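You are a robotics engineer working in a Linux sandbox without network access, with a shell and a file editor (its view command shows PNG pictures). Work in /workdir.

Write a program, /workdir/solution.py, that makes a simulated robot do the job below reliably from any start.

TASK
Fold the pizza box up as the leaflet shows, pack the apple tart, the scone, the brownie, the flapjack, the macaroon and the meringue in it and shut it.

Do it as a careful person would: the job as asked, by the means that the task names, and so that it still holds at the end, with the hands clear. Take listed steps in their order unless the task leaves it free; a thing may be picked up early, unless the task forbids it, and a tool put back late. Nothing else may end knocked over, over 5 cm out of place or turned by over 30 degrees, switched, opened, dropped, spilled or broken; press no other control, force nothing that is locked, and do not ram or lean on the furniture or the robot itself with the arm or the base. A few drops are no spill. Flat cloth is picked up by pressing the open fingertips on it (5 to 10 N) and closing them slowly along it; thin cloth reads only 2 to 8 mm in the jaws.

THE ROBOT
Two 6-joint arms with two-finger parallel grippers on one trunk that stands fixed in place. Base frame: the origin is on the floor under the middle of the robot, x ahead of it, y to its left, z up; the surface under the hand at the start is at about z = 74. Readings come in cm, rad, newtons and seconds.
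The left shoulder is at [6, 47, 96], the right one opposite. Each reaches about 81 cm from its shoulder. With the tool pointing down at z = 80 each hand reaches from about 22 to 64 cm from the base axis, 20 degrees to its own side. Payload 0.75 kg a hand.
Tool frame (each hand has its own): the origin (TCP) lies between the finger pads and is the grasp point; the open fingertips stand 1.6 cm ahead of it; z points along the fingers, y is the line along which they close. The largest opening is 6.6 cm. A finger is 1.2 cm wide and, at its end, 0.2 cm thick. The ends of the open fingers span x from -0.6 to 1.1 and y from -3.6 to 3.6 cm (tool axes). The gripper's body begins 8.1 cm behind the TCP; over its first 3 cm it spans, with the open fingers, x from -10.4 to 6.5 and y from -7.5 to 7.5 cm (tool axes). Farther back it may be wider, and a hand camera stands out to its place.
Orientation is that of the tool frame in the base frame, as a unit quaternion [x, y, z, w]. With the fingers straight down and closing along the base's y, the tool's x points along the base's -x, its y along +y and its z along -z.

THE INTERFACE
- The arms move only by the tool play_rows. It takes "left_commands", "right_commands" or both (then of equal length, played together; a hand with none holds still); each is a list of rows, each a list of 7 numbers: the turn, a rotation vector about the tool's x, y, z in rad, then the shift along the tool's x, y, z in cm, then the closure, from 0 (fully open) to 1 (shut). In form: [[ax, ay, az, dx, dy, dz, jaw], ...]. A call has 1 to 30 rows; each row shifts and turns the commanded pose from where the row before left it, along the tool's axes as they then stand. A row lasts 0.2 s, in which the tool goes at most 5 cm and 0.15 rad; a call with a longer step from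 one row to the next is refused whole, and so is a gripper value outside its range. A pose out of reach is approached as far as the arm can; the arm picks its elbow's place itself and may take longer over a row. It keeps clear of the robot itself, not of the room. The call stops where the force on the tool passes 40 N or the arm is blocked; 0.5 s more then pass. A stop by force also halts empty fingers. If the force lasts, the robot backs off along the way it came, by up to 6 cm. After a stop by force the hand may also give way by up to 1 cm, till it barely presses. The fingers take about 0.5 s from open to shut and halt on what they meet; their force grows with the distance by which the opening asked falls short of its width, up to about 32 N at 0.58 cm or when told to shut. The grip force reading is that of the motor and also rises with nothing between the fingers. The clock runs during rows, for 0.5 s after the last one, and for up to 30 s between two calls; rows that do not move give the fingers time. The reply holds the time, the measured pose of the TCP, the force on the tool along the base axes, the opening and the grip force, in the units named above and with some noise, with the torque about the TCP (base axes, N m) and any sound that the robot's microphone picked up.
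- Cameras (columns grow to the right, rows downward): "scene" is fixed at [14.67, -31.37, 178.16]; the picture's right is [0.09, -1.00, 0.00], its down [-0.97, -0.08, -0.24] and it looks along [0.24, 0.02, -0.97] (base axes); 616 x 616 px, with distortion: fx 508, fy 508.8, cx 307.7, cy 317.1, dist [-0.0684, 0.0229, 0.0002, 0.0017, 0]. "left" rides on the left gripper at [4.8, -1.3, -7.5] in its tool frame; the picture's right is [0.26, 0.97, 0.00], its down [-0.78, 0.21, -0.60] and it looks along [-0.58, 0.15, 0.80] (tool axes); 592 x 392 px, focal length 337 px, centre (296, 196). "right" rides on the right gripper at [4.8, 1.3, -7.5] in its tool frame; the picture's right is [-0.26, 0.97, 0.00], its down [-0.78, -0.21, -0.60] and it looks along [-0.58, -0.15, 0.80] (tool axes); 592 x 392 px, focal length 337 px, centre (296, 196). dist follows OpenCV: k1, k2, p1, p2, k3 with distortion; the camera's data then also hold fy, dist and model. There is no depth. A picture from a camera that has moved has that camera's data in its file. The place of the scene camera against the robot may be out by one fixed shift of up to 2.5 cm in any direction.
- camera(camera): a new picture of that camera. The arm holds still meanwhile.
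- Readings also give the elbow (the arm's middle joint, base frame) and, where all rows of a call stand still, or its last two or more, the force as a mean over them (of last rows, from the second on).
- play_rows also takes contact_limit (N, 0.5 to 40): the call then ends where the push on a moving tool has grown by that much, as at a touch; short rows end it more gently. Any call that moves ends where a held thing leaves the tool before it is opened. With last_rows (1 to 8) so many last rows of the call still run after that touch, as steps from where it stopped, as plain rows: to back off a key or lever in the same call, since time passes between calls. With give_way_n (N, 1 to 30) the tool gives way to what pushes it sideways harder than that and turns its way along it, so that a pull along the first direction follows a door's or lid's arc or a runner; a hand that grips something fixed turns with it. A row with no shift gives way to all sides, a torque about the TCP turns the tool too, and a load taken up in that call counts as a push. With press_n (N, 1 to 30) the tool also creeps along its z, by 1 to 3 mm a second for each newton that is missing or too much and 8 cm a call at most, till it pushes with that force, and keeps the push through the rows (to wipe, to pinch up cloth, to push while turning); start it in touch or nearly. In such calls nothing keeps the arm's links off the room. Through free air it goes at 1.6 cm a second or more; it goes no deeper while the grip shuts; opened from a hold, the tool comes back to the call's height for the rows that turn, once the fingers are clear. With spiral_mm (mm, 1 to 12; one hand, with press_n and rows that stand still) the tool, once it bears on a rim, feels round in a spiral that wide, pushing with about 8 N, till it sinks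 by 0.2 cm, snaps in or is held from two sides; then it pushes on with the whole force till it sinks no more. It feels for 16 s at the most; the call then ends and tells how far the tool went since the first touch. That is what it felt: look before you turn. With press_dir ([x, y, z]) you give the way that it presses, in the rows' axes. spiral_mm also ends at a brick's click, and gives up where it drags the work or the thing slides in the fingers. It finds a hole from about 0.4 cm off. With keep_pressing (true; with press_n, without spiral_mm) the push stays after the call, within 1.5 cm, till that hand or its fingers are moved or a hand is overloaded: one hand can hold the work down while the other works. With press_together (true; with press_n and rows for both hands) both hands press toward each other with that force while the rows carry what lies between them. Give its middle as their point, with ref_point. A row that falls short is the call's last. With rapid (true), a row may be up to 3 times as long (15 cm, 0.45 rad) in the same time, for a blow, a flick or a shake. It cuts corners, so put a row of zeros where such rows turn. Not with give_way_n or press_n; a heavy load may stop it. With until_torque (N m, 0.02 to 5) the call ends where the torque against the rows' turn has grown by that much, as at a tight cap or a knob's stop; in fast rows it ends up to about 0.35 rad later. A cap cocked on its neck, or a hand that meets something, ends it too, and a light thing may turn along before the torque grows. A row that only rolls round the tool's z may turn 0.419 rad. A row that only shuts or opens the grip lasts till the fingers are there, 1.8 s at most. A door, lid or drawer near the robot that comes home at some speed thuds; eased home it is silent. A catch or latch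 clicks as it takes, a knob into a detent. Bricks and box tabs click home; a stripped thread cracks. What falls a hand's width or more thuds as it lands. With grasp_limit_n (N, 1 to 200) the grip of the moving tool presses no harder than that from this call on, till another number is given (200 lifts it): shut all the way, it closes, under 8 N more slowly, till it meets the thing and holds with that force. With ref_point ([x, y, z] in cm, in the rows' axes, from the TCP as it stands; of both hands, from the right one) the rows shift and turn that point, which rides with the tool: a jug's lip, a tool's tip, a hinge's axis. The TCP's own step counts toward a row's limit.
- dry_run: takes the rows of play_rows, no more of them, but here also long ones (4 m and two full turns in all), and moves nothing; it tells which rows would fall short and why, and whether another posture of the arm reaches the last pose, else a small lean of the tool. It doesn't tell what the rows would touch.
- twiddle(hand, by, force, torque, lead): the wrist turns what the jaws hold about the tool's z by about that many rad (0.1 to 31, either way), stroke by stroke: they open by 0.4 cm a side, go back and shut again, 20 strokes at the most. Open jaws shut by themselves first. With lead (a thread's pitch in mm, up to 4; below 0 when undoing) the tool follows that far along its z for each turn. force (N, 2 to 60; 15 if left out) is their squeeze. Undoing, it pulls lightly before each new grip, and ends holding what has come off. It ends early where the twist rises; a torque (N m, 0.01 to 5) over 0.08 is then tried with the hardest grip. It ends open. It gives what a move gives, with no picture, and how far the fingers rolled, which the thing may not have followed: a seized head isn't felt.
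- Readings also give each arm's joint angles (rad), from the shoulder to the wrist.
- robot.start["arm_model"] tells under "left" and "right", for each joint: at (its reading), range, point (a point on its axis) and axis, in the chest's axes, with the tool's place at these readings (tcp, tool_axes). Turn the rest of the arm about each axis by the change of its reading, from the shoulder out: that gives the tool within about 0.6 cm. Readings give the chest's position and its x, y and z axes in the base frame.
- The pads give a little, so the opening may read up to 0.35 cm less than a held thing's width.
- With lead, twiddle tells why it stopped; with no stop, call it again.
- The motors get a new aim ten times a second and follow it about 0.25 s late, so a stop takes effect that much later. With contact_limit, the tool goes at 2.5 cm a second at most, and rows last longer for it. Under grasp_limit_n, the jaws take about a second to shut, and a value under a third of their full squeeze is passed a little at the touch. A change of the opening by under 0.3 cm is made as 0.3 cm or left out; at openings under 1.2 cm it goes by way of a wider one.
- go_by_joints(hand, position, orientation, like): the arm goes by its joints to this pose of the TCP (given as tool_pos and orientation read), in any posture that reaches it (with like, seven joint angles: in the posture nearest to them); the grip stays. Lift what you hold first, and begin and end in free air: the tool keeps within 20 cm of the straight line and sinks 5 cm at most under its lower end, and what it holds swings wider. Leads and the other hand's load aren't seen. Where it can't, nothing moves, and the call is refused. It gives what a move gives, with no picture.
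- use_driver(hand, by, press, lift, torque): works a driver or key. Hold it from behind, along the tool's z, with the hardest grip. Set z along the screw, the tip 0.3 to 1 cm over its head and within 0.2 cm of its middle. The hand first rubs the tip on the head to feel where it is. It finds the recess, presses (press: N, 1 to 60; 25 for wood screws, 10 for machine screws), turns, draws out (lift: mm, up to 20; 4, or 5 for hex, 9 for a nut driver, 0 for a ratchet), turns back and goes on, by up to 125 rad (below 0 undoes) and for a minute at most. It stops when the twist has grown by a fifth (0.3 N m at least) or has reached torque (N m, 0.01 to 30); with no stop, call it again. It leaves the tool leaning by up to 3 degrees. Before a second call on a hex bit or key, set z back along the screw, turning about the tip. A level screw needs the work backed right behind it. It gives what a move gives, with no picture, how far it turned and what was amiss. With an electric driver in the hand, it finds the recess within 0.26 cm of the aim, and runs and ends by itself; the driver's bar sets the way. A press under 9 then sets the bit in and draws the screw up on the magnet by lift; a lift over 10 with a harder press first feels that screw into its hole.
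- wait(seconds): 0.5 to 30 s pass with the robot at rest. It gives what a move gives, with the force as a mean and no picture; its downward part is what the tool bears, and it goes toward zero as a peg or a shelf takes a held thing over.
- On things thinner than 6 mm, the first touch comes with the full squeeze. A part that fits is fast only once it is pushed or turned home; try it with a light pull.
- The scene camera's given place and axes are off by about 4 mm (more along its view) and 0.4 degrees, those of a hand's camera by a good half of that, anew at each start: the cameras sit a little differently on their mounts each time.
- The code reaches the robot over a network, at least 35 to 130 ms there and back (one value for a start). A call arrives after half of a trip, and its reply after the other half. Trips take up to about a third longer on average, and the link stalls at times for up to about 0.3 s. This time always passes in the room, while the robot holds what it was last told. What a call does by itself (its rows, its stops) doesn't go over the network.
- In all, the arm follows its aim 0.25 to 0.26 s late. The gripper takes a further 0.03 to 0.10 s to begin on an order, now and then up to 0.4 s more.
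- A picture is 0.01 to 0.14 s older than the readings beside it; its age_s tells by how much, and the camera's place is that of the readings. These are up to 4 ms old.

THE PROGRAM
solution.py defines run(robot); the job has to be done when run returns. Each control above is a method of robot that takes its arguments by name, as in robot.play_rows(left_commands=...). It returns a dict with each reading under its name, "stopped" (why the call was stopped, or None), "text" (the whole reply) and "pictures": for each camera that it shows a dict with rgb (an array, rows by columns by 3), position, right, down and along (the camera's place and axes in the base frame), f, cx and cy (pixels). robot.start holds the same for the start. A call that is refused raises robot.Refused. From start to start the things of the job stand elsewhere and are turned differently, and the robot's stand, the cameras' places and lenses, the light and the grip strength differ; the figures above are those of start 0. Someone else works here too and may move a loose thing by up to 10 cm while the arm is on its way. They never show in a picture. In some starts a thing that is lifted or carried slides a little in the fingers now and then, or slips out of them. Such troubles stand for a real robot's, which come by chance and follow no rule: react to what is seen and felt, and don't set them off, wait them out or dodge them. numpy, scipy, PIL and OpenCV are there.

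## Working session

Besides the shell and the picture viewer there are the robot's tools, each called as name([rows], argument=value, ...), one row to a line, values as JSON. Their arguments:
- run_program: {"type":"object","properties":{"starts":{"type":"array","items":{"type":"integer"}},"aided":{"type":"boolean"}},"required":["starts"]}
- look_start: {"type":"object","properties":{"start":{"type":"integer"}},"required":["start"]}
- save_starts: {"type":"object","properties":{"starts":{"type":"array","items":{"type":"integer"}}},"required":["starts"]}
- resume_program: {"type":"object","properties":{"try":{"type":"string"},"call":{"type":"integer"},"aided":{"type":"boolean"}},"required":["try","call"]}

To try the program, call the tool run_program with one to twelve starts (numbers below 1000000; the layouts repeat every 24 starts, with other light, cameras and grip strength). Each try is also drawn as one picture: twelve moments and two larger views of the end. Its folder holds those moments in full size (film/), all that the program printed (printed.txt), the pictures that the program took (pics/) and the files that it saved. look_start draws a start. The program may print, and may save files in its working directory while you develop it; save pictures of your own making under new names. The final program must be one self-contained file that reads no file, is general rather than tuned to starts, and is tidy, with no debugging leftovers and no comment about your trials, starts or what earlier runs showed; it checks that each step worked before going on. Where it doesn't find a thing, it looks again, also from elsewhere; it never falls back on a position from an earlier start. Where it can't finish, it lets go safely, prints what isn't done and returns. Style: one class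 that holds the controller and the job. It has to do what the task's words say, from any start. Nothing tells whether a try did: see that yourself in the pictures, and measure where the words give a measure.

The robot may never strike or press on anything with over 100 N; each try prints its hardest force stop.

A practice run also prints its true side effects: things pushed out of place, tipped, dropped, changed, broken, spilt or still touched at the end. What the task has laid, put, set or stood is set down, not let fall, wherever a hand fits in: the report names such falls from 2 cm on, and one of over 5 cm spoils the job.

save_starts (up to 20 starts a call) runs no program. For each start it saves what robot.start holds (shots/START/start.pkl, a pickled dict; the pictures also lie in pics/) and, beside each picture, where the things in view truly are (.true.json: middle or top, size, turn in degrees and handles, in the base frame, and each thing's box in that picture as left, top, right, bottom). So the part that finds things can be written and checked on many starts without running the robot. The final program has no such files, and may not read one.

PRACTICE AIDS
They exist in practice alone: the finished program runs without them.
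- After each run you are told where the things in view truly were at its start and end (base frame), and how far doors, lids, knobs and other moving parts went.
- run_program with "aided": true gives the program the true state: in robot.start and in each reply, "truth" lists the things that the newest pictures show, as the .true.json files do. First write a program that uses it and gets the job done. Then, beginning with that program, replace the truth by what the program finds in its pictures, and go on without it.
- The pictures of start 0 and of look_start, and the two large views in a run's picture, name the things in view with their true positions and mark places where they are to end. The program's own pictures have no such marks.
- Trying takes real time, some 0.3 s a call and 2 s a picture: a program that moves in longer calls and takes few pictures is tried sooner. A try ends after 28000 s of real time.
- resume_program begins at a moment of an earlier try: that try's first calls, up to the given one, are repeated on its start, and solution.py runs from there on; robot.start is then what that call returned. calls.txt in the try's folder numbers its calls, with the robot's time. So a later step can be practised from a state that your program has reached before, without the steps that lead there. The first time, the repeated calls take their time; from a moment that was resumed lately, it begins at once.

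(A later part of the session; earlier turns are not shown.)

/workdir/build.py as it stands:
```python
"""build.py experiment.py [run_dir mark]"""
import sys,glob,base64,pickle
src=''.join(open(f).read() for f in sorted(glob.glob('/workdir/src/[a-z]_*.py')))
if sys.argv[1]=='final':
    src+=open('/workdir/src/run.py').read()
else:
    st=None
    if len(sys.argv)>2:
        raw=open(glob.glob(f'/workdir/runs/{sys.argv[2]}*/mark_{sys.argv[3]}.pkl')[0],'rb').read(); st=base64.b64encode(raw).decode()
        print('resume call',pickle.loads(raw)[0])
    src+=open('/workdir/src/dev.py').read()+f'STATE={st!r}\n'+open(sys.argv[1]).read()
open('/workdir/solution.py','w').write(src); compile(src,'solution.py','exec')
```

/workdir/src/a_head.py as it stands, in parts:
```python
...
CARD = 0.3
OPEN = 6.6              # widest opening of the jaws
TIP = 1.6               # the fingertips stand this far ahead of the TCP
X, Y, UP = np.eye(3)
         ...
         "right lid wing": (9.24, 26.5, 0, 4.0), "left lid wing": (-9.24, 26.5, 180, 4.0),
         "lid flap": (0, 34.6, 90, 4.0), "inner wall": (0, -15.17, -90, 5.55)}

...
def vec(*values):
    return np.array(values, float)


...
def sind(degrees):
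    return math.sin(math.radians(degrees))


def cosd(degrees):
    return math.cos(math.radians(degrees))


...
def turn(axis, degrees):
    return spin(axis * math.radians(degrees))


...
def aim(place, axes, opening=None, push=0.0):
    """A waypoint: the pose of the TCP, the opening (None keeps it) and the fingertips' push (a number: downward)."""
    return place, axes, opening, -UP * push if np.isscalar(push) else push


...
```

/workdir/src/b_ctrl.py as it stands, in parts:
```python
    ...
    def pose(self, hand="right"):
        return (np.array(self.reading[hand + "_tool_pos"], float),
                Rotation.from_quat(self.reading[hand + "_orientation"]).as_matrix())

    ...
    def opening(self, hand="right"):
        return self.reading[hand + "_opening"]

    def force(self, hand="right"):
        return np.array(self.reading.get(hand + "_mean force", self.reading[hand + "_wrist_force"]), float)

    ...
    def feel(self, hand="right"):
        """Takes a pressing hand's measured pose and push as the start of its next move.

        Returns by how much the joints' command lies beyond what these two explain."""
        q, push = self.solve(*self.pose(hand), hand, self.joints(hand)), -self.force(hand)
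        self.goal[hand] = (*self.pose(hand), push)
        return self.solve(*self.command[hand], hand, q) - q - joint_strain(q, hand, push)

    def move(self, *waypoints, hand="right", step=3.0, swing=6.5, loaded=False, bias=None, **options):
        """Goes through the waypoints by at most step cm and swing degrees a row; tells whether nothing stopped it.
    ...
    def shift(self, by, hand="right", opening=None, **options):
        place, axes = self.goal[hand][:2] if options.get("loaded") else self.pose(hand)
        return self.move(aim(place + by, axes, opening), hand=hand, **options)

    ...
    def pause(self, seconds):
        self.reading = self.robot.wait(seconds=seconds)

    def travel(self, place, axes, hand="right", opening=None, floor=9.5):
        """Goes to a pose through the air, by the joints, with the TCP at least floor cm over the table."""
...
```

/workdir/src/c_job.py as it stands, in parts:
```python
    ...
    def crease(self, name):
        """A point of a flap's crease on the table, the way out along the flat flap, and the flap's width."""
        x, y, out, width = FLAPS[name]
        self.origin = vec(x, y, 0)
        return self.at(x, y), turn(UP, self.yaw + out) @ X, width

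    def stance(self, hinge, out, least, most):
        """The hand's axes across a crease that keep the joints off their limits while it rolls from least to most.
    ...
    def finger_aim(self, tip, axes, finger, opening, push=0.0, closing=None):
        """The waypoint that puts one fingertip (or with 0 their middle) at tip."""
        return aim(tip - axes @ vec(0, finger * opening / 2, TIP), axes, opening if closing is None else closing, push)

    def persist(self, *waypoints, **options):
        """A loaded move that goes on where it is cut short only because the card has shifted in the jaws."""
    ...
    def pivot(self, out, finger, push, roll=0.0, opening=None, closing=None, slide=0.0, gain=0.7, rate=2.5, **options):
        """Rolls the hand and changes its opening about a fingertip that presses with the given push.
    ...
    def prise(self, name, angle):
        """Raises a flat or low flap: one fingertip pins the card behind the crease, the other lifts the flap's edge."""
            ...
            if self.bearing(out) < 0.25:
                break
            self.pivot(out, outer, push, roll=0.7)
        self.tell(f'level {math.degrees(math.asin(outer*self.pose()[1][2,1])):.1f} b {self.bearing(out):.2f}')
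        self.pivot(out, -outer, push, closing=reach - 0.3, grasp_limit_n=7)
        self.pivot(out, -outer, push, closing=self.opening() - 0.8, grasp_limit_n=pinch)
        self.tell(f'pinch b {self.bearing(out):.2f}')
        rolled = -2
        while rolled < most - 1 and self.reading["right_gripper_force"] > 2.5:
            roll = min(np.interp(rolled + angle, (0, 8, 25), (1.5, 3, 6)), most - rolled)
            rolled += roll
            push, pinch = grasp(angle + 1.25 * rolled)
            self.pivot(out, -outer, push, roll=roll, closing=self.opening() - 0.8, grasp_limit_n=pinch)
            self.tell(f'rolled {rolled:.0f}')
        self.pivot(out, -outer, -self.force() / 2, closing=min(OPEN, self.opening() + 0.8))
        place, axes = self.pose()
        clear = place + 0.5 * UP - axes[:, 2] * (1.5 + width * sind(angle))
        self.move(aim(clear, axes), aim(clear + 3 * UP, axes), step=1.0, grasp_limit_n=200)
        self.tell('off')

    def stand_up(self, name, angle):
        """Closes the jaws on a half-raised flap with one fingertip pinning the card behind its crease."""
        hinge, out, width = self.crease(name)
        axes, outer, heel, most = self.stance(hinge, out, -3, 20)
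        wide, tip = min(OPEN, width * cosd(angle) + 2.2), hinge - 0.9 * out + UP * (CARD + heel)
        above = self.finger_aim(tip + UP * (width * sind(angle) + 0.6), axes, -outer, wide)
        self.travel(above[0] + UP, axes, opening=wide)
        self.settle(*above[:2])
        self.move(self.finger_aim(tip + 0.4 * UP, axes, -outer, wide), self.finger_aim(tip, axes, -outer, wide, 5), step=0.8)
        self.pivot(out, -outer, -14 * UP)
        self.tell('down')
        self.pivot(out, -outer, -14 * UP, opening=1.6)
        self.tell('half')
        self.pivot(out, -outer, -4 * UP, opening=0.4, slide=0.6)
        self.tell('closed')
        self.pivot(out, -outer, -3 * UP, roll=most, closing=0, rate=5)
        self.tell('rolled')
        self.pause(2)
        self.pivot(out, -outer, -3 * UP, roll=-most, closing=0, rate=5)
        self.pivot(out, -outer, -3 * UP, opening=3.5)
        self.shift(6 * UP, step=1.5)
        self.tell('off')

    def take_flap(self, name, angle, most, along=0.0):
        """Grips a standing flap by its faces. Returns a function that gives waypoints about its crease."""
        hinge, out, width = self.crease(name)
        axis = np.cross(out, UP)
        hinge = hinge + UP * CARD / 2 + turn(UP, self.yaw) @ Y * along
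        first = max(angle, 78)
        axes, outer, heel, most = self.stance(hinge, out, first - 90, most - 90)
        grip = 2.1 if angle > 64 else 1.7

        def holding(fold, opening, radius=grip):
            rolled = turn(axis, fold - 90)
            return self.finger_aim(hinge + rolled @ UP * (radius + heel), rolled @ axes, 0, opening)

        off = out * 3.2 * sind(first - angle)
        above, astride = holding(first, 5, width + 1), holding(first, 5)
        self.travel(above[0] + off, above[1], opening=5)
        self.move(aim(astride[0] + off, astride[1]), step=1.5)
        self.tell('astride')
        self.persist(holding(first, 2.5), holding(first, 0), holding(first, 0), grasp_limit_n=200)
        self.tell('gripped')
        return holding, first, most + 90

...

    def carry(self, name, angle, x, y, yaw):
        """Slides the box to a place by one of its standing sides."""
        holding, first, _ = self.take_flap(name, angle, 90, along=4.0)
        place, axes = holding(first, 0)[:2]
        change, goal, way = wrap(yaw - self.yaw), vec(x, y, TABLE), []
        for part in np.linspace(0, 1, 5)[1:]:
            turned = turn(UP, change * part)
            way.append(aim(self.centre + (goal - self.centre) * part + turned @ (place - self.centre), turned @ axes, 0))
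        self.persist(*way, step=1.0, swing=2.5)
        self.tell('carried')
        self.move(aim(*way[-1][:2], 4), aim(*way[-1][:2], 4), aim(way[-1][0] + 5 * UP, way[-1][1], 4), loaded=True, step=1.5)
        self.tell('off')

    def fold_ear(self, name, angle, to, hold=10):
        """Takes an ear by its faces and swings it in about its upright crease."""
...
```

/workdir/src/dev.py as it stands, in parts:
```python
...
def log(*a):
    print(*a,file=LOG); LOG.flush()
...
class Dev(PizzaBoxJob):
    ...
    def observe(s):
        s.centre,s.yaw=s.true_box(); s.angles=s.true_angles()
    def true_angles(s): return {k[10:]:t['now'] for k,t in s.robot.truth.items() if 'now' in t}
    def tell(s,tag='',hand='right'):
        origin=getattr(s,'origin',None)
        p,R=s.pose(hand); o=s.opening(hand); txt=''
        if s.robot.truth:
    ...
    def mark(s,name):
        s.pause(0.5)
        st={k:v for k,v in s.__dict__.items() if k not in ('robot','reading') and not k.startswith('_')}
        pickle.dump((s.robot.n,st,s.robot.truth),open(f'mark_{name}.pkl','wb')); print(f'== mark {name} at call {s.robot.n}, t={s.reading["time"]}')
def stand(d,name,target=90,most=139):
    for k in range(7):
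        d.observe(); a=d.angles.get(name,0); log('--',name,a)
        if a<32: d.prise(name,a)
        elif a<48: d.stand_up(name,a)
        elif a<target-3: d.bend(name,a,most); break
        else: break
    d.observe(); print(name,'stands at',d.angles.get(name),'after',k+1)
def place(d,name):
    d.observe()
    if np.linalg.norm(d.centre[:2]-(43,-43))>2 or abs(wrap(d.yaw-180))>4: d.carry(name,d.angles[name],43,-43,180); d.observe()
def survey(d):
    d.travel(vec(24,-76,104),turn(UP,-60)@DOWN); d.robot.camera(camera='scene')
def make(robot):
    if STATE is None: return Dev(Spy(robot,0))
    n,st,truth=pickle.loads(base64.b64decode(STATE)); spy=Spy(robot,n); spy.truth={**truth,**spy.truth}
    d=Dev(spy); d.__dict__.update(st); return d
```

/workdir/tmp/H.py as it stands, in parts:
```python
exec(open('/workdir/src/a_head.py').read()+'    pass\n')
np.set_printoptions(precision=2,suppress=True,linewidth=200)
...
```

```bash
cd /workdir; python3 - <<'EOF'
s=open('src/c_job.py').read()
a=s.index("        self.pivot(out, -outer, -self.force() / 2, closing=min(OPEN"); b=s.index('    def stand_up(')
new='''        self.pivot(out, -outer, -8 * UP, closing=min(OPEN, self.opening() + 0.8))
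        self.pivot(out, -outer, -8 * UP, roll=min(0, 6 - rolled), opening=OPEN, rate=7, grasp_limit_n=200)
        self.shift(0.4 * out + UP * (2.5 + width * sind(angle + 20)), step=1.5)
        self.tell('off')

'''
s=s[:a]+new+s[b:]
open('src/c_job.py','w').write(s)
EOF
cat > tmp/e.py <<'EOF'
def run(robot):
    d=make(robot); d.observe()
    for name in ('right front ear','left front ear'):
        d.observe(); d.angles.update({k:82 for k in ('right side','left side') if k not in d.angles})
        d.fold_ear(name,0,140,hold=2)
    d.mark('ears')
    survey(d)
EOF
python3 build.py tmp/e.py 032 sides
```

```text
resume call 182
```

resume_program(try="runs/032_start9", call=182, aided=true)

```text
start 9: the program ran to its end; ended at 392 s after 24 calls; force stops 0; side effects: none; picture: runs/033_start9/film.png
truly, at the start (base frame, cm): pizza box middle [51.5, -33.4, 74.1], turned 176.0 degrees; apple tart middle [40.4, 6.2, 74.9], turned -104.0 degrees; pizza box inside top [51.5, -33.5, 74.3], turned 176.0 degrees; scone middle [38.5, -1.5, 75.2], turned -29.0 degrees; brownie middle [49.2, 6.7, 75.0], turned -88.0 degrees; flapjack middle [49.5, 0.7, 74.9], turned -17.0 degrees; macaroon middle [58.0, 3.3, 75.2], turned -73.0 degrees; meringue middle [53.5, -8.6, 75.2], turned -98.0 degrees; folded green t-shirt middle [45.6, 86.1, 77.0], turned -89.0 degrees; folded blue t-shirt middle [46.1, 86.6, 75.0], turned -91.0 degrees; pizza box right front ear middle [40.2, -19.8, 74.1], turned to -0.0 degrees (shut 90.0, open 0.0); pizza box right side middle [39.4, -32.6, 74.1], turned to 0.0 degrees (shut 90.0, open 0.0); pizza box wall top middle [52.6, -17.9, 74.1], turned to -0.0 degrees (shut 90.0, open 0.0); pizza box inner wall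 middle [52.7, -15.1, 74.1], turned to 0.0 degrees (shut 90.0, open 0.0); pizza box front wall middle [52.4, -20.7, 74.1], turned to -0.0 degrees (shut 90.0, open 0.0); pizza box right back ear middle [38.6, -45.2, 74.1], turned to 0.0 degrees (shut 90.0, open 0.0)
truly, at the end (base frame, cm): pizza box middle [42.5, -45.7, 74.2], turned -178.0 degrees; apple tart middle [40.4, 6.2, 74.9], turned -104.0 degrees; pizza box inside top [42.5, -45.8, 74.3], turned -178.0 degrees; scone middle [38.5, -1.5, 75.2], turned -29.0 degrees; brownie middle [49.2, 6.7, 75.0], turned -88.0 degrees; flapjack middle [49.5, 0.7, 74.9], turned -17.0 degrees; macaroon middle [58.0, 3.3, 75.2], turned -73.0 degrees; meringue middle [53.5, -8.6, 75.2], turned -98.0 degrees; folded green t-shirt middle [45.6, 86.1, 77.0], turned -89.0 degrees; folded blue t-shirt middle [46.1, 86.6, 75.0], turned -91.0 degrees; pizza box right lid wing middle [32.1, -71.1, 74.2], turned to 0.1 degrees (shut 90.0, open 0.0); pizza box right back ear middle [32.8, -58.6, 76.6], turned to -1.0 degrees (shut 90.0, open 0.0); pizza box lid middle [43.2, -70.5, 74.1], turned to 0.1 degrees (shut 90.0, open 0.0); pizza box lid flap middle [43.6, -82.2, 74.2], turned to 0.0 degrees (shut 90.0, open 0.0); pizza box back wall middle [42.9, -58.3, 74.2], turned to -0.2 degrees (shut 90.0, open 0.0); pizza box right side middle [32.5, -45.9, 76.6], turned to 80.4 degrees (shut 90.0, open 0.0)
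truly, parts that move: pizza box right front ear turns from 90 (shut) to 0 (open) degrees: -0 at the start, -5 to 130.7 on the way, 72.7 at the end; pizza box right side turns from 90 (shut) to 0 (open) degrees: 0 at the start, 0 to 137.9 on the way, 80.4 at the end; pizza box wall top turns from 90 (shut) to 0 (open) degrees: -0 at the start, -0 to 0.2 on the way, 0.2 at the end; pizza box inner wall turns from 90 (shut) to 0 (open) degrees: 0 at the start, 0 to 0.2 on the way, 0.1 at the end; pizza box front wall turns from 90 (shut) to 0 (open) degrees: -0 at the start, -0 to 0.8 on the way, 0.8 at the end; pizza box right back ear turns from 90 (shut) to 0 (open) degrees: 0 at the start, -5.1 to 0 on the way, -1 at the end; pizza box right lid wing turns from 90 (shut) to 0 (open) degrees: 0 at the start, 0 to 0.1 on the way, 0.1 at the end; pizza box lid flap turns from 90 (shut) to 0 (open) degrees: 0 at the start, 0 to 0 on the way, 0 at the end
   finger -1 -0.8696660541533086 0.7168342048813843
   finger 1 0.42312423191282356 -0.6914759629660647
== mark ears at call 204, t=387.7
```

```bash
cd /workdir; cat runs/033_start9/log.txt
```

```text
185 astride: op 3.02/0 F[-3 -2 0] M[-0.1 0.1 -0. ] [-0.9 -3.1 2.3][2. -3.1 1.8] box 42.5,-42.9,181.6 Rs=82 Ls=82
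186 gripped: op 0.17/32 F[-2 -1 2] M[-0.1 0. -0.1] [0.4 -3.1 2. ][0.6 -3.1 2. ] box 42.5,-42.8,181.5 Rfe=-2 Rs=82 Ls=82
187 ear 37: op 0.17/32 F[-2 -2 0] M[0. -0.2 0.1] [-1.4 -2.6 2.6][-1.2 -2.7 2.6] box 42.7,-42.9,180.9 z74.3 t0 Rfe=33 Rs=80 Ls=82
188 ear 73: op 0.17/32 F[-1 0 0] M[0. -0. 0.] [-2.5 -1. 2.7][-2.5 -1.2 2.7] box 42.6,-43.1,180.1 Rfe=69 Rs=80 Ls=82
189 ear 110: op 0.17/32 F[2 1 -3] M[0. 0. -0.] [-2.6 0.8 2.7][-2.7 0.7 2.7] box 42.1,-43.4,178.3 Rfe=104 Rs=80 Ls=82
190 ear 140: op 0.17/32 F[2 1 -2] M[-0. 0. 0.] [-1.9 2.2 2.6][-2. 2. 2.6] box 41.4,-44.1,174.4 z74.3 t0 Rfe=131 Rs=80 Ls=82
192 back: op 0.17/32 F[-3 -2 0] M[0. -0.1 0. ] [-2.6 -0.7 2.7][-2.6 -0.8 2.7] box 41.4,-44.2,174.0 Rfe=76 Rs=80 Ls=82
193 off: op 2.49/0 F[-1 0 -3] M[0. -0.1 0. ] [-2.3 0.5 6.9][-1.8 -1.9 6.9] box 41.4,-44.2,174.0 Rfe=73 Rs=80 Ls=82
195 astride: op 3.02/0 F[2 0 2] M[0. 0.1 -0. ] [1. -3.3 2.6][-2. -3.3 2.2] box 41.4,-44.2,174.0 Rfe=73 Rs=80 Ls=82
196 gripped: op 0.20/32 F[0 0 4] M[-0.1 -0. -0.1] [-0.3 -3.3 2.4][-0.5 -3.3 2.4] box 41.5,-44.2,174.0 Rfe=73 Rs=80 Ls=82
197 ear 37: op 0.17/32 F[6 1 1] M[-0.1 0.1 0. ] [1.5 -2.6 2.7][1.4 -2.7 2.7] box 41.6,-44.4,174.9 Rfe=73 Rs=80 Ls=81 Lfe=36
198 ear 73: op 0.20/32 F[4 2 1] M[0.1 -0.1 -0.1] [2.7 -1. 2.9][2.6 -1.2 2.9] box 41.7,-44.4,175.3 Rfe=73 Rs=80 Ls=81 Lfe=72
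199 ear 110: op 0.20/32 F[6 2 0] M[0.1 -0. -0.1] [2.6 0.8 2.9][2.7 0.6 2.9] box 42.2,-45.2,179.4 z74.2 t1 Rfe=73 Rs=80 Ls=80 Lfe=105
200 ear 140: op 0.20/32 F[-4 0 4] M[0.3 -0.1 -0.1] [1.8 2.1 2.8][1.9 2. 2.8] box 42.4,-45.6,181.6 z74.3 t1 Rfe=73 Rs=80 Ls=80 Lfe=133
202 back: op 0.17/32 F[-5 -2 4] M[0. -0.1 -0. ] [2.8 -0.6 2.9][2.7 -0.8 2.9] box 42.5,-45.7,181.6 Rfe=73 Rs=80 Ls=80 Lfe=79
203 off: op 2.49/0 F[0 0 -3] M[0. -0.1 -0. ] [2.6 0.3 6.6][2.1 -2.1 6.6] box 42.5,-45.7,181.6 Rfe=73 Rs=80 Ls=80 Lfe=74
```

```bash
cd /workdir; python3 - <<'EOF'
s=open('src/c_job.py').read()
a=s.index("    def take_flap("); b=s.index('    def carry(')
new='''    def on_flap(self, name, fold, radius, over=0.0):
        """The point of a flap at some radius from its crease, or that far over its outer face."""
        hinge, out, _ = self.crease(name)
        link = WALL_TOP if name == "inner wall" else 0.0
        slant = out * cosd(fold) + UP * sind(fold)
        return (hinge + UP * CARD / 2 + link * (out * cosd(fold / 2) + UP * sind(fold / 2))
                + (radius - link) * slant + over * (out * sind(fold) - UP * cosd(fold)))

    def take_flap(self, name, angle, most, along=0.0):
        """Grips a standing flap by its faces. Returns a function that gives waypoints about its crease."""
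        hinge, out, width = self.crease(name)
        axis, aside = np.cross(out, UP), turn(UP, self.yaw) @ Y * along
        first = max(angle, 78)
        axes, outer, heel, most = self.stance(hinge + aside, out, first - 90, most - 90)
        grip = width - 2.0 if angle > 64 else min(width - 2.3, 2.3)

        def holding(fold, opening, radius=grip):
            return self.finger_aim(self.on_flap(name, fold, radius + heel) + aside, turn(axis, fold - 90) @ axes, 0, opening)

        off = out * 3.2 * sind(first - angle)
        above, astride = holding(first, 5, width + 1), holding(first, 5)
        self.travel(above[0] + off, above[1], opening=5)
        self.move(aim(astride[0] + off, astride[1]), step=1.5)
        self.tell('astride')
        self.persist(holding(first, 2.5), holding(first, 0), holding(first, 0), grasp_limit_n=200)
        self.tell('gripped')
        return holding, first, most + 90, outer, grip

    def bend(self, name, angle, to, hold=3):
        """Takes a standing flap by its faces and turns it about its crease; a fingertip presses it the last part."""
        holding, first, reached, outer, grip = self.take_flap(name, angle, min(to, 142))
        self.persist(*(holding(fold, 0) for fold in np.linspace(first, reached, 14)[1:]))
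        self.tell(f'bent {reached}')
        if to > reached + 3:
            return self.press_over(name, reached, to, outer, grip, hold)
        self.pause(hold)
        rest = 0.68 * (to - 14)
        self.persist(*(holding(fold, 0) for fold in np.linspace(reached, rest, 12)[1:]))
        self.move(holding(rest, 3), holding(rest, 3), holding(rest, 3, 6.5), loaded=True, step=1.5)
        self.tell('off')

    def press_over(self, name, fold, to, outer, radius, hold):
        """Turns the hand upright about the fingertip that lies on a held flap, and presses the flap further."""
        _, out, width = self.crease(name)
        axis, (place, axes) = np.cross(out, UP), self.pose()
        tip = place + axes @ vec(0, outer * 0.1, TIP)
        error = tip - self.on_flap(name, fold, radius, CARD / 2)
        push = -(UP + 0.35 * out) * 30 / radius
        self.persist(*(self.finger_aim(tip, turn(axis, -back) @ axes, outer, 1.0 + (width - radius) * sind(back) + back / 80,
                                       push * min(1, 0.5 + back / 20)) for back in np.linspace(0, fold - 90, 10)))
        self.tell('upright')
        axes, wide = self.goal["right"][1], self.opening()
        for fold in np.linspace(fold, to, 4)[1:]:
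            bias = self.feel()
            push = self.goal["right"][2]
            goal = self.finger_aim(self.on_flap(name, fold, radius, CARD / 2) + error, axes, outer, wide, push)
            self.move(goal, goal, goal, loaded=True, bias=bias, step=0.4)
            self.tell(f'pressed {fold:.0f}')
        self.pause(hold)
        self.tell('held')
        back = [self.finger_aim(self.on_flap(name, f, radius, CARD / 2) + error, axes, outer, wide) for f in (140, 110)]
        self.move(*back, aim(back[1][0] + 0.6 * out + 5 * UP, axes), loaded=True, step=1.0)
        self.tell('off')

'''
s=s[:a]+new+s[b:]
s=s.replace("holding, first, _ = self.take_flap(name, angle, 90, along=4.0)","holding, first = self.take_flap(name, angle, 90, along=4.0)[:2]")
open('src/c_job.py','w').write(s)
h=open('src/a_head.py').read()
h=h.replace("OPEN = 6.6 ","WALL_TOP = 0.67\nOPEN = 6.6 ").replace('''"inner wall": (0, -15.17, -90, 5.55)}''','''"inner wall": (0, -15.17, -90, 5.55), "front wall": (0, -10.17, -90, 5.3)}''')
open('src/a_head.py','w').write(h)
d=open('src/dev.py').read()
d=d.replace("""    def true_angles(s): return {k[10:]:t['now'] for k,t in s.robot.truth.items() if 'now' in t}
""","""    def true_angles(s): return {k[10:]:t['now'] for k,t in s.robot.truth.items() if 'now' in t}
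    def fold(s,name):
        a=s.true_angles(); return a.get(name,0)+(a.get('wall top',0) if name=='inner wall' else 0)
""").replace("a=d.angles.get(name,0); log","a=d.fold(name); log").replace("if a<32: d.prise","if a<(22 if name=='inner wall' else 32): d.prise").replace("elif a<48: d.stand_up","elif a<45: d.stand_up")
d=d.replace("""        elif a<target-3: d.bend(name,a,most); break
        else: break""","""        elif a<target-3: d.bend(name,a,most); break
        else: break
        if d.fold(name)>target: break""").replace("d.angles.get(name),'after'","d.fold(name),'after'")
d=d.replace("(43,-43))>2","(42,-46))>2").replace("d.angles[name],43,-43,180","d.angles[name],42,-46,180")
open('src/dev.py','w').write(d)
EOF
cat > tmp/e.py <<'EOF'
def run(robot):
    d=make(robot); d.observe()
    d.prise('inner wall',0); d.mark('prised')
    stand(d,'inner wall',most=186); d.mark('flattened')
    for name in ('right front ear','left front ear'):
        d.observe(); d.fold_ear(name,0,140,hold=2)
    d.mark('ears')
    d.observe(); d.prise('front wall',0); d.mark('front')
    d.robot.camera(camera='right')
EOF
python3 build.py tmp/e.py 032 sides
```

```text
resume call 182
```

resume_program(try="runs/032_start9", call=182, aided=true)

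```text
start 9: the program ran to its end; ended at 512 s after 101 calls; force stops 0; side effects: none; picture: runs/034_start9/film.png
truly, at the start (base frame, cm): pizza box middle [51.5, -33.4, 74.1], turned 176.0 degrees; apple tart middle [40.4, 6.2, 74.9], turned -104.0 degrees; pizza box inside top [51.5, -33.5, 74.3], turned 176.0 degrees; scone middle [38.5, -1.5, 75.2], turned -29.0 degrees; brownie middle [49.2, 6.7, 75.0], turned -88.0 degrees; flapjack middle [49.5, 0.7, 74.9], turned -17.0 degrees; macaroon middle [58.0, 3.3, 75.2], turned -73.0 degrees; meringue middle [53.5, -8.6, 75.2], turned -98.0 degrees; folded green t-shirt middle [45.6, 86.1, 77.0], turned -89.0 degrees; folded blue t-shirt middle [46.1, 86.6, 75.0], turned -91.0 degrees; pizza box right front ear middle [40.2, -19.8, 74.1], turned to -0.0 degrees (shut 90.0, open 0.0); pizza box right side middle [39.4, -32.6, 74.1], turned to 0.0 degrees (shut 90.0, open 0.0); pizza box wall top middle [52.6, -17.9, 74.1], turned to -0.0 degrees (shut 90.0, open 0.0); pizza box inner wall middle [52.7, -15.1, 74.1], turned to 0.0 degrees (shut 90.0, open 0.0); pizza box front wall middle [52.4, -20.7, 74.1], turned to -0.0 degrees (shut 90.0, open 0.0); pizza box right back ear middle [38.6, -45.2, 74.1], turned to 0.0 degrees (shut 90.0, open 0.0)
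truly, at the end (base frame, cm): pizza box middle [34.4, -63.0, 74.2], turned 162.0 degrees; apple tart middle [40.4, 6.2, 74.9], turned -104.0 degrees; pizza box inside top [34.4, -63.2, 74.3], turned 162.0 degrees; scone middle [38.5, -1.5, 75.2], turned -29.0 degrees; brownie middle [49.2, 6.7, 75.0], turned -88.0 degrees; flapjack middle [49.5, 0.7, 74.9], turned -17.0 degrees; macaroon middle [58.0, 3.3, 75.2], turned -73.0 degrees; meringue middle [53.5, -8.6, 75.2], turned -98.0 degrees; pizza box front wall middle [38.3, -51.0, 74.2], turned to -0.0 degrees (shut 90.0, open 0.0); pizza box wall top middle [39.2, -48.3, 74.2], turned to 2.7 degrees (shut 90.0, open 0.0); pizza box inner wall middle [40.0, -45.8, 75.1], turned to 20.2 degrees (shut 90.0, open 0.0); pizza box left front ear middle [45.5, -54.5, 77.1], turned to 54.6 degrees (shut 90.0, open 0.0); pizza box right front ear middle [28.7, -47.8, 76.6], turned to -1.3 degrees (shut 90.0, open 0.0); pizza box left side middle [44.1, -66.2, 76.6], turned to 76.9 degrees (shut 90.0, open 0.0); pizza box right side middle [24.9, -59.9, 76.6], turned to 81.6 degrees (shut 90.0, open 0.0); pizza box back wall middle [30.5, -75.1, 74.2], turned to 0.0 degrees (shut 90.0, open 0.0)
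truly, parts that move: pizza box right front ear turns from 90 (shut) to 0 (open) degrees: -0 at the start, -2.3 to 1.9 on the way, -1.3 at the end; pizza box right side turns from 90 (shut) to 0 (open) degrees: 0 at the start, 0 to 88.3 on the way, 81.6 at the end; pizza box wall top turns from 90 (shut) to 0 (open) degrees: -0 at the start, -1.5 to 16.4 on the way, 2.7 at the end; pizza box inner wall turns from 90 (shut) to 0 (open) degrees: 0 at the start, 0 to 128.2 on the way, 20.2 at the end; pizza box front wall turns from 90 (shut) to 0 (open) degrees: -0 at the start, -3.2 to 0.6 on the way, -0 at the end; pizza box right back ear turns from 90 (shut) to 0 (open) degrees: 0 at the start, -1 to 56.6 on the way, 35.8 at the end; pizza box back wall turns from 90 (shut) to 0 (open) degrees: -0.1 at the start, -0.1 to 0.2 on the way, 0 at the end; pizza box left side turns from 90 (shut) to 0 (open) degrees: 82.2 at the start, 71.8 to 82.2 on the way, 76.9 at the end
== mark prised at call 214, t=388.2
inner wall stands at 71.3 after 2
== mark flattened at call 237, t=433.4
   finger -1 -1.1209017061505073 0.6305481174117089
   finger 1 0.5716151518065424 -0.4220981420331329
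== mark ears at call 259, t=478.4
== mark front at call 282, t=512.1
```

```bash
cd /workdir; cat > dev/lg.sh <<'EOF'
#!/bin/bash
# lg.sh run [exclude-regex] [drop-fields-regex]
f=$(ls -d /workdir/runs/$1*/log.txt|head -1)
grep -v -E "${2:-zzzz}" $f | sed -E "s/ (${3:-zzz})=-?[0-9]+//g; s/ M\[[^]]*\]/${M:+&}/"
EOF
chmod +x dev/lg.sh; dev/lg.sh 034 "touch|slid| ear [0-9]|rolled -?[0-9]:|rolled 1.:" "Rs|Ls"
```

```text
194 level -1.0 b -0.32: op 6.58/0 F[1 13 29] [0.1 0.9 0.2][0.1 -5.7 0.1] box 42.5,-42.9,181.6
196 pinch b -0.57: op 6.36/19 F[0 12 28] [0.1 0.9 0.2][0.1 -5.4 0.1] box 42.5,-42.9,181.6
205 rolled 22: op 6.16/11 F[-2 10 23] [-0.2 1.2 0.4][-0.3 -4.5 2.8] box 42.5,-42.9,181.8 Wt=15 Iw=17
206 rolled 27: op 6.08/9 F[-1 9 21] [-0.3 1.2 0.5][-0.3 -4.2 3.3] box 42.5,-42.9,181.8 Wt=15 Iw=24
207 rolled 33: op 5.94/7 F[0 9 20] [-0.3 1.3 0.5][-0.3 -3.6 3.8] box 42.5,-42.9,181.7 Wt=14 Iw=33
208 rolled 39: op 5.77/6 F[-1 7 20] [-0.4 1.4 0.5][-0.3 -3.1 4.2] box 42.5,-42.9,181.7 Wt=12 Iw=43
209 rolled 45: op 5.63/5 F[1 8 17] [-0.4 1.4 0.4][-0.4 -2.5 4.5] box 42.5,-42.9,181.7 Wt=11 Iw=52
210 rolled 48: op 5.54/6 F[0 8 16] [-0.4 1.4 0.4][-0.4 -2.2 4.6] box 42.5,-43.0,181.4 Wt=10 Iw=57
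213 off: op 6.47/0 F[-1 0 -2] [-0.1 1.3 4. ][-0.1 -5.1 4.8] box 42.4,-43.3,181.3 Iw=26
-- inner wall 26.3
219 down: op 6.47/0 F[3 1 11] [0.1 0.7 0.3][0.1 -5.8 0.3] box 42.4,-43.3,181.3 Iw=26
220 half: op 1.62/2 F[1 2 16] [0.1 -0.1 0.3][0.1 -1.7 0.3] box 42.4,-43.4,181.3 Wt=12 Iw=61
221 closed: op 0.70/12 F[-1 -1 11] [0.1 -0.2 0.3][0.1 -0.9 0.3] box 42.5,-43.3,181.4 Wt=12 Iw=73
222 rolled: op 0.20/32 F[1 -1 4] [-0.3 -0.3 0.6][-0.3 -0.5 0.7] box 42.9,-43.0,183.3 Wt=16 Iw=92
226 off: op 3.53/0 F[-1 0 -3] [0.2 -0.5 6.2][0.1 -4.1 6.2] box 42.8,-43.8,182.7 Wt=5 Iw=51
-- inner wall 55.800000000000004
228 astride: op 5.04/0 F[0 0 1] [-0.3 0.4 2.8][-0.3 -4.5 1.7] box 42.8,-43.8,182.7 Wt=5 Iw=51
229 gripped: op 0.17/32 F[4 4 0] [-0.2 -1.2 2.3][-0.2 -1.4 2.3] box 43.2,-44.0,183.8 Wt=7 Iw=69
230 bent 142.0: op 0.20/33 F[-2 -1 4] [-0.9 1.6 1.7][-0.9 1.5 1.9] box 42.8,-43.7,185.8 Wt=13 Iw=128
231 upright: op 4.23/0 F[-3 0 1] [-0.1 3.1 1. ][-0.3 -1.1 0.9] box 43.0,-47.4,185.6 Wt=6 Iw=74
232 pressed 157: op 4.23/0 F[-1 0 -1] [-0.4 2.7 1. ][-0.6 -1.5 0.9] box 43.0,-47.5,185.6 Wt=6 Iw=69
233 pressed 171: op 4.23/0 F[0 0 -2] [-0.8 2.3 1. ][-1. -1.9 1. ] box 43.0,-47.5,185.5 Wt=6 Iw=66
234 pressed 186: op 4.23/0 F[3 2 -2] [-1. 2.4 1. ][-1.2 -1.9 1. ] box 43.1,-47.6,185.5 Wt=6 Iw=66
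235 held: op 4.23/0 F[3 2 -2] [-1. 2.3 1. ][-1.2 -1.9 1. ] box 43.1,-47.6,185.5 Wt=6 Iw=66
236 off: op 4.23/0 F[0 -1 -3] [-0.8 0.3 7.4][-1. -3.9 7.3] box 43.1,-47.7,185.6 Wt=6 Iw=66
239 astride: op 3.05/0 F[0 1 2] [-1.1 -3.5 2.5][1.9 -3.5 2. ] box 43.1,-47.7,185.6 Wt=6 Iw=66
240 gripped: op 0.17/32 F[0 1 3] [0.4 -3.4 2.2][0.5 -3.4 2.2] box 43.1,-47.7,185.6 Rfe=-2 Wt=6 Iw=66
  [244] STOP row 1: the arm was blocked; the commanded pose is now the measured one
  [246] STOP row 5: the arm was blocked; the commanded pose is now the measured one
246 back: op 1.12/32 F[1 -2 1] [-0.6 -2.7 3.7][0.4 -3.3 3.8] box 31.6,-54.7,123.9 z74.8 t5 Rfe=2 Wt=6 Iw=66 Rbe=57
247 off: op 2.46/0 F[1 1 -1] [0.1 -1. 7.6][2.1 -2.4 7.6] box 33.3,-54.0,130.6 z74.8 t6 Wt=6 Iw=66 Rbe=36
250 astride: op 3.08/0 F[1 0 1] [1.1 -3.3 2.6][-1.9 -3.3 2.2] box 33.3,-54.0,130.6 z74.8 t6 Wt=6 Iw=66
251 gripped: op 0.17/33 F[-1 0 1] [0.1 -3.3 2.2][-0.1 -3.3 2.2] box 33.5,-54.1,130.4 z74.7 t5 Wt=6 Iw=66
257 back: op 0.20/31 F[-4 0 1] [2.6 -1.8 2.7][2.5 -1.9 2.7] box 34.8,-61.7,162.8 z75.0 t4 Wt=6 Iw=66 Lfe=55
258 off: op 2.49/0 F[0 0 -1] [2.8 -0.7 7. ][1.3 -2.7 6.9] box 34.8,-61.6,162.9 Wt=5 Iw=65 Lfe=55
275 level 1.0 b 0.20: op 6.61/1 F[4 11 28] [-0.3 0.8 0.2][-0.2 -5.9 0.3] box 34.6,-62.6,162.2 Lfe=55
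277 pinch b -0.08: op 4.56/6 F[2 9 29] [-0.4 0.5 0.2][-0.4 -4. 0.3] box 34.5,-62.6,162.1 Wt=3 Iw=20 Lfe=55
281 off: op 6.58/0 F[1 0 -3] [-0.3 0.2 4.5][-0.4 -6.4 4.8] box 34.4,-63.0,162.2 Wt=3 Iw=20 Lfe=55
```

```bash
cd /workdir; python3 - <<'EOF'
s=open('src/c_job.py').read()
s=s.replace("push = -(UP + 0.35 * out) * 30 / radius","push = -(UP + 0.35 * out) * 10 / radius")
s=s.replace("1.0 + (width - radius) * sind(back) + back / 80,","0.6 + (width - radius) * sind(back) + back / 100,")
open('src/c_job.py','w').write(s)
h=open('src/a_head.py').read()
h=h.replace('"front wall": (0, -10.17, -90, 5.3)','"front wall": (0, -10.17, -90, 5.85)')
open('src/a_head.py','w').write(h)
EOF
cat > tmp/e.py <<'EOF'
def run(robot):
    d=make(robot); d.observe(); place(d,'right side')
    d.prise('inner wall',0); d.mark('prised')
    stand(d,'inner wall',most=142); d.mark('creased')
    for k in range(3):
        d.observe(); log('--',d.fold('front wall')); d.prise('front wall',max(0,d.fold('front wall'))); d.mark(f'front{k}')
        if d.fold('front wall')>48: break
    d.robot.camera(camera='right')
EOF
python3 build.py tmp/e.py 033 ears
```

```text
resume call 204
```

resume_program(try="runs/033_start9", call=204, aided=true)

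```text
start 9: the program ran to its end; ended at 587 s after 134 calls; force stops 0; side effects: none; picture: runs/035_start9/film.png
truly, at the start (base frame, cm): pizza box middle [51.5, -33.4, 74.1], turned 176.0 degrees; apple tart middle [40.4, 6.2, 74.9], turned -104.0 degrees; pizza box inside top [51.5, -33.5, 74.3], turned 176.0 degrees; scone middle [38.5, -1.5, 75.2], turned -29.0 degrees; brownie middle [49.2, 6.7, 75.0], turned -88.0 degrees; flapjack middle [49.5, 0.7, 74.9], turned -17.0 degrees; macaroon middle [58.0, 3.3, 75.2], turned -73.0 degrees; meringue middle [53.5, -8.6, 75.2], turned -98.0 degrees; folded green t-shirt middle [45.6, 86.1, 77.0], turned -89.0 degrees; folded blue t-shirt middle [46.1, 86.6, 75.0], turned -91.0 degrees; pizza box right front ear middle [40.2, -19.8, 74.1], turned to -0.0 degrees (shut 90.0, open 0.0); pizza box right side middle [39.4, -32.6, 74.1], turned to 0.0 degrees (shut 90.0, open 0.0); pizza box wall top middle [52.6, -17.9, 74.1], turned to -0.0 degrees (shut 90.0, open 0.0); pizza box inner wall middle [52.7, -15.1, 74.1], turned to 0.0 degrees (shut 90.0, open 0.0); pizza box front wall middle [52.4, -20.7, 74.1], turned to -0.0 degrees (shut 90.0, open 0.0); pizza box right back ear middle [38.6, -45.2, 74.1], turned to 0.0 degrees (shut 90.0, open 0.0)
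truly, at the end (base frame, cm): pizza box middle [44.8, -53.3, 74.2], turned -173.0 degrees; apple tart middle [40.4, 6.2, 74.9], turned -104.0 degrees; pizza box inside top [44.8, -53.5, 74.3], turned -173.0 degrees; scone middle [38.5, -1.5, 75.2], turned -29.0 degrees; brownie middle [49.2, 6.7, 75.0], turned -88.0 degrees; flapjack middle [49.5, 0.7, 74.9], turned -17.0 degrees; macaroon middle [58.0, 3.3, 75.2], turned -73.0 degrees; meringue middle [53.5, -8.6, 75.2], turned -98.0 degrees; pizza box front wall middle [43.3, -40.8, 74.2], turned to 0.0 degrees (shut 90.0, open 0.0); pizza box wall top middle [42.9, -37.9, 74.2], turned to -0.3 degrees (shut 90.0, open 0.0); pizza box inner wall middle [42.6, -35.3, 75.0], turned to 21.7 degrees (shut 90.0, open 0.0); pizza box left front ear middle [50.8, -41.9, 77.1], turned to 73.5 degrees (shut 90.0, open 0.0); pizza box right front ear middle [36.2, -43.6, 77.1], turned to 72.4 degrees (shut 90.0, open 0.0); pizza box left side middle [54.8, -52.1, 76.6], turned to 80.3 degrees (shut 90.0, open 0.0); pizza box right side middle [34.8, -54.6, 76.6], turned to 80.3 degrees (shut 90.0, open 0.0); pizza box back wall middle [46.4, -65.9, 74.1], turned to 0.0 degrees (shut 90.0, open 0.0)
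truly, parts that move: pizza box right front ear turns from 90 (shut) to 0 (open) degrees: -0 at the start, -1.7 to 130.7 on the way, 72.4 at the end; pizza box right side turns from 90 (shut) to 0 (open) degrees: 0 at the start, 0 to 81.8 on the way, 80.3 at the end; pizza box wall top turns from 90 (shut) to 0 (open) degrees: -0 at the start, -4.9 to 14.7 on the way, -0.3 at the end; pizza box inner wall turns from 90 (shut) to 0 (open) degrees: 0 at the start, 0 to 134.5 on the way, 21.7 at the end; pizza box front wall turns from 90 (shut) to 0 (open) degrees: -0 at the start, -2.8 to 1.2 on the way, 0 at the end; pizza box right back ear turns from 90 (shut) to 0 (open) degrees: 0 at the start, -1 to 0 on the way, -1 at the end; pizza box back wall turns from 90 (shut) to 0 (open) degrees: -0.1 at the start, -0.1 to 0.1 on the way, 0 at the end; pizza box left side turns from 90 (shut) to 0 (open) degrees: 82.2 at the start, 79.8 to 82.2 on the way, 80.3 at the end
== mark prised at call 239, t=437.5
inner wall stands at 76.4 after 3
== mark creased at call 271, t=501.6
== mark front0 at call 294, t=530.6
== mark front1 at call 316, t=559.0
== mark front2 at call 337, t=586.5
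```

```bash
cd /workdir; dev/lg.sh 035 "touch|slid| ear [0-9]|rolled -?[0-9]:|rolled 1.:" "Rs|Ls|Lfe" | tail -n +10
```

```text
-- inner wall 23.9
243 down: op 6.50/0 F[0 0 7] [0.2 1. 0.2][0.3 -5.5 0.2] box 42.5,-45.9,181.5 Rfe=73 Iw=23
244 half: op 2.58/30 F[1 12 23] [0.1 -1.8 1. ][0.1 -4.3 1.1] box 42.7,-46.6,182.7 Rfe=72 Iw=38
245 closed: op 2.18/30 F[-5 3 19] [0.1 -1.9 1.4][0.1 -4.1 1.4] box 42.7,-46.6,182.7 Rfe=72 Iw=42
246 rolled: op 2.02/32 F[-5 -3 18] [-0.1 -1.2 2. ][-0.1 -3.1 2.7] box 43.4,-46.4,182.9 Rfe=72 Wt=3 Iw=62
250 off: op 3.47/0 F[0 -1 -2] [0.3 -2.7 8. ][0.4 -6.2 8. ] box 43.4,-47.3,183.2 Rfe=72 Iw=34
-- inner wall 35.699999999999996
256 down: op 6.55/0 F[1 1 14] [0.1 1.1 0.2][0.2 -5.4 0.2] box 43.4,-47.4,183.2 Rfe=72 Iw=34
257 half: op 1.93/9 F[3 2 15] [0.1 1. 0.3][0. -0.9 0.3] box 43.4,-47.2,183.3 Rfe=72 Wt=12 Iw=71
258 closed: op 0.67/10 F[-1 1 8] [0.1 -0.2 0.3][0.1 -0.8 0.3] box 43.6,-47.7,183.6 Rfe=72 Wt=11 Iw=74
259 rolled: op 0.20/32 F[0 0 4] [-0.3 -0.4 0.7][-0.3 -0.6 0.7] box 43.7,-47.7,183.9 Rfe=72 Wt=14 Iw=92
263 off: op 3.53/0 F[-1 0 -3] [0.2 -0.7 6. ][0.1 -4.2 6. ] box 43.8,-48.4,185.1 Rfe=72 Iw=52
-- inner wall 52.1
265 astride: op 5.01/0 F[1 1 1] [0. 0.1 2.6][0.1 -4.8 1.5] box 43.8,-48.4,185.1 Rfe=72 Iw=52
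266 gripped: op 0.20/32 F[4 4 2] [0.1 -1.2 2.4][0.1 -1.4 2.3] box 44.4,-48.3,186.0 Rfe=72 Wt=2 Iw=74
267 bent 142.0: op 0.17/32 F[-1 -1 4] [-0.5 1.6 1.7][-0.5 1.5 1.9] box 44.3,-48.2,187.7 Rfe=72 Wt=7 Iw=134
270 off: op 2.97/0 F[0 0 -2] [0.2 0.6 6.3][0.1 -2.4 6.2] box 44.3,-48.5,186.8 Rfe=73 Iw=76
-- -0.1
287 level 0.9 b 0.25: op 6.61/1 F[-1 12 25] [-0.5 -3.4 0.3][-0.6 -10. 0.4] box 44.7,-52.4,187.5 Rfe=72 Wt=-4 Iw=3
289 pinch b 0.11: op 5.63/8 F[-1 12 27] [-0.6 -3.8 0.2][-0.6 -9.4 0.3] box 44.7,-52.5,187.7 Rfe=72
293 off: op 6.58/0 F[0 1 -2] [-0.6 -4.3 4.5][-0.7 -10.8 4.7] box 44.8,-53.0,187.4 Rfe=72 Iw=22
-- 0.0
310 level 1.1 b -0.41: op 6.44/0 F[0 12 28] [-0.5 0.1 0.2][-0.4 -6.4 0.3] box 44.8,-53.1,187.1 Rfe=72 Wt=-3 Iw=3
312 pinch b -0.51: op 4.62/0 F[-2 8 31] [-0.5 0. 0.3][-0.5 -4.6 0.4] box 44.8,-53.1,187.1 Rfe=72 Iw=22
315 off: op 6.61/0 F[-1 0 -2] [-0.6 0.3 4.3][-0.7 -6.3 4.4] box 44.7,-53.0,187.3 Rfe=72 Iw=22
-- 0.1
331 level 1.2 b -0.44: op 6.47/0 F[-2 13 30] [-0.3 0.2 0.2][-0.2 -6.3 0.3] box 44.9,-53.4,187.1 Rfe=72 Wt=-3 Iw=3
333 pinch b -0.18: op 5.07/2 F[0 11 28] [-0.3 0. 0.2][-0.2 -5. 0.3] box 44.9,-53.4,187.1 Rfe=72 Iw=22
336 off: op 6.58/0 F[0 0 -2] [-0.1 0.5 4.5][-0.1 -6.1 4.6] box 44.8,-53.3,187.0 Rfe=72 Iw=22
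```

```bash
cd /workdir; python3 - <<'EOF'
s=open('src/c_job.py').read()
s=s.replace("""        while rolled < most - 1 and self.reading["right_gripper_force"] > 2.5:""","""        while rolled < most - 1 and (self.reading["right_gripper_force"] > 2.5 or angle > 18) and self.opening() > 2.5:""")
open('src/c_job.py','w').write(s)
d=open('src/dev.py').read()
d=d.replace("if a<(22 if name=='inner wall' else 32): d.prise","if a<31: d.prise")
open('src/dev.py','w').write(d)
EOF
cat > tmp/e.py <<'EOF'
def run(robot):
    d=make(robot); d.observe()
    stand(d,'inner wall',most=172); d.mark('creased')
    for k in range(3):
        d.observe(); log('--',d.fold('front wall')); d.prise('front wall',max(0,d.fold('front wall'))); d.mark(f'front{k}')
        if d.fold('front wall')>48 or d.fold('inner wall')<70: break
    d.robot.camera(camera='right')
EOF
python3 build.py tmp/e.py 035 prised
```

```text
resume call 239
```

resume_program(try="runs/035_start9", call=239, aided=true)

```text
start 9: the program ran to its end; ended at 547 s after 67 calls; force stops 0; side effects: none; picture: runs/036_start9/film.png
truly, at the start (base frame, cm): pizza box middle [51.5, -33.4, 74.1], turned 176.0 degrees; apple tart middle [40.4, 6.2, 74.9], turned -104.0 degrees; pizza box inside top [51.5, -33.5, 74.3], turned 176.0 degrees; scone middle [38.5, -1.5, 75.2], turned -29.0 degrees; brownie middle [49.2, 6.7, 75.0], turned -88.0 degrees; flapjack middle [49.5, 0.7, 74.9], turned -17.0 degrees; macaroon middle [58.0, 3.3, 75.2], turned -73.0 degrees; meringue middle [53.5, -8.6, 75.2], turned -98.0 degrees; folded green t-shirt middle [45.6, 86.1, 77.0], turned -89.0 degrees; folded blue t-shirt middle [46.1, 86.6, 75.0], turned -91.0 degrees; pizza box right front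 ear middle [40.2, -19.8, 74.1], turned to -0.0 degrees (shut 90.0, open 0.0); pizza box right side middle [39.4, -32.6, 74.1], turned to 0.0 degrees (shut 90.0, open 0.0); pizza box wall top middle [52.6, -17.9, 74.1], turned to -0.0 degrees (shut 90.0, open 0.0); pizza box inner wall middle [52.7, -15.1, 74.1], turned to 0.0 degrees (shut 90.0, open 0.0); pizza box front wall middle [52.4, -20.7, 74.1], turned to -0.0 degrees (shut 90.0, open 0.0); pizza box right back ear middle [38.6, -45.2, 74.1], turned to 0.0 degrees (shut 90.0, open 0.0)
truly, at the end (base frame, cm): pizza box middle [43.6, -51.3, 74.2], turned -174.0 degrees; apple tart middle [40.4, 6.2, 74.9], turned -104.0 degrees; pizza box inside top [43.7, -51.4, 74.3], turned -174.0 degrees; scone middle [38.5, -1.5, 75.2], turned -29.0 degrees; brownie middle [49.2, 6.7, 75.0], turned -88.0 degrees; flapjack middle [49.5, 0.7, 74.9], turned -17.0 degrees; macaroon middle [58.0, 3.3, 75.2], turned -73.0 degrees; meringue middle [53.5, -8.6, 75.2], turned -98.0 degrees; pizza box front wall middle [42.4, -38.6, 74.2], turned to 0.0 degrees (shut 90.0, open 0.0); pizza box wall top middle [42.1, -35.8, 74.2], turned to -0.3 degrees (shut 90.0, open 0.0); pizza box inner wall middle [41.9, -33.2, 75.1], turned to 23.9 degrees (shut 90.0, open 0.0); pizza box left front ear middle [49.9, -40.0, 77.1], turned to 73.7 degrees (shut 90.0, open 0.0); pizza box right front ear middle [35.3, -41.3, 77.1], turned to 72.1 degrees (shut 90.0, open 0.0); pizza box left side middle [53.7, -50.3, 76.6], turned to 80.3 degrees (shut 90.0, open 0.0); pizza box right side middle [33.6, -52.2, 76.6], turned to 80.3 degrees (shut 90.0, open 0.0); pizza box back wall middle [44.9, -63.9, 74.1], turned to 0.0 degrees (shut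 90.0, open 0.0)
truly, parts that move: pizza box right front ear turns from 90 (shut) to 0 (open) degrees: -0 at the start, -0 to 72.7 on the way, 72.1 at the end; pizza box right side turns from 90 (shut) to 0 (open) degrees: 0 at the start, 0 to 80.4 on the way, 80.3 at the end; pizza box wall top turns from 90 (shut) to 0 (open) degrees: -0 at the start, -4.7 to 15 on the way, -0.3 at the end; pizza box inner wall turns from 90 (shut) to 0 (open) degrees: 0 at the start, 0 to 132.3 on the way, 23.9 at the end; pizza box front wall turns from 90 (shut) to 0 (open) degrees: -0 at the start, -2.6 to 2.2 on the way, 0 at the end; pizza box right back ear turns from 90 (shut) to 0 (open) degrees: 0 at the start, 0 to 0 on the way, 0 at the end; pizza box left front ear turns from 90 (shut) to 0 (open) degrees: 74.4 at the start, 73.7 to 74.4 on the way, 73.7 at the end; pizza box left side turns from 90 (shut) to 0 (open) degrees: 80.3 at the start, 80.3 to 80.3 on the way, 80.3 at the end
inner wall stands at 68.4 after 3
== mark creased at call 284, t=518.8
== mark front0 at call 305, t=546.5
```

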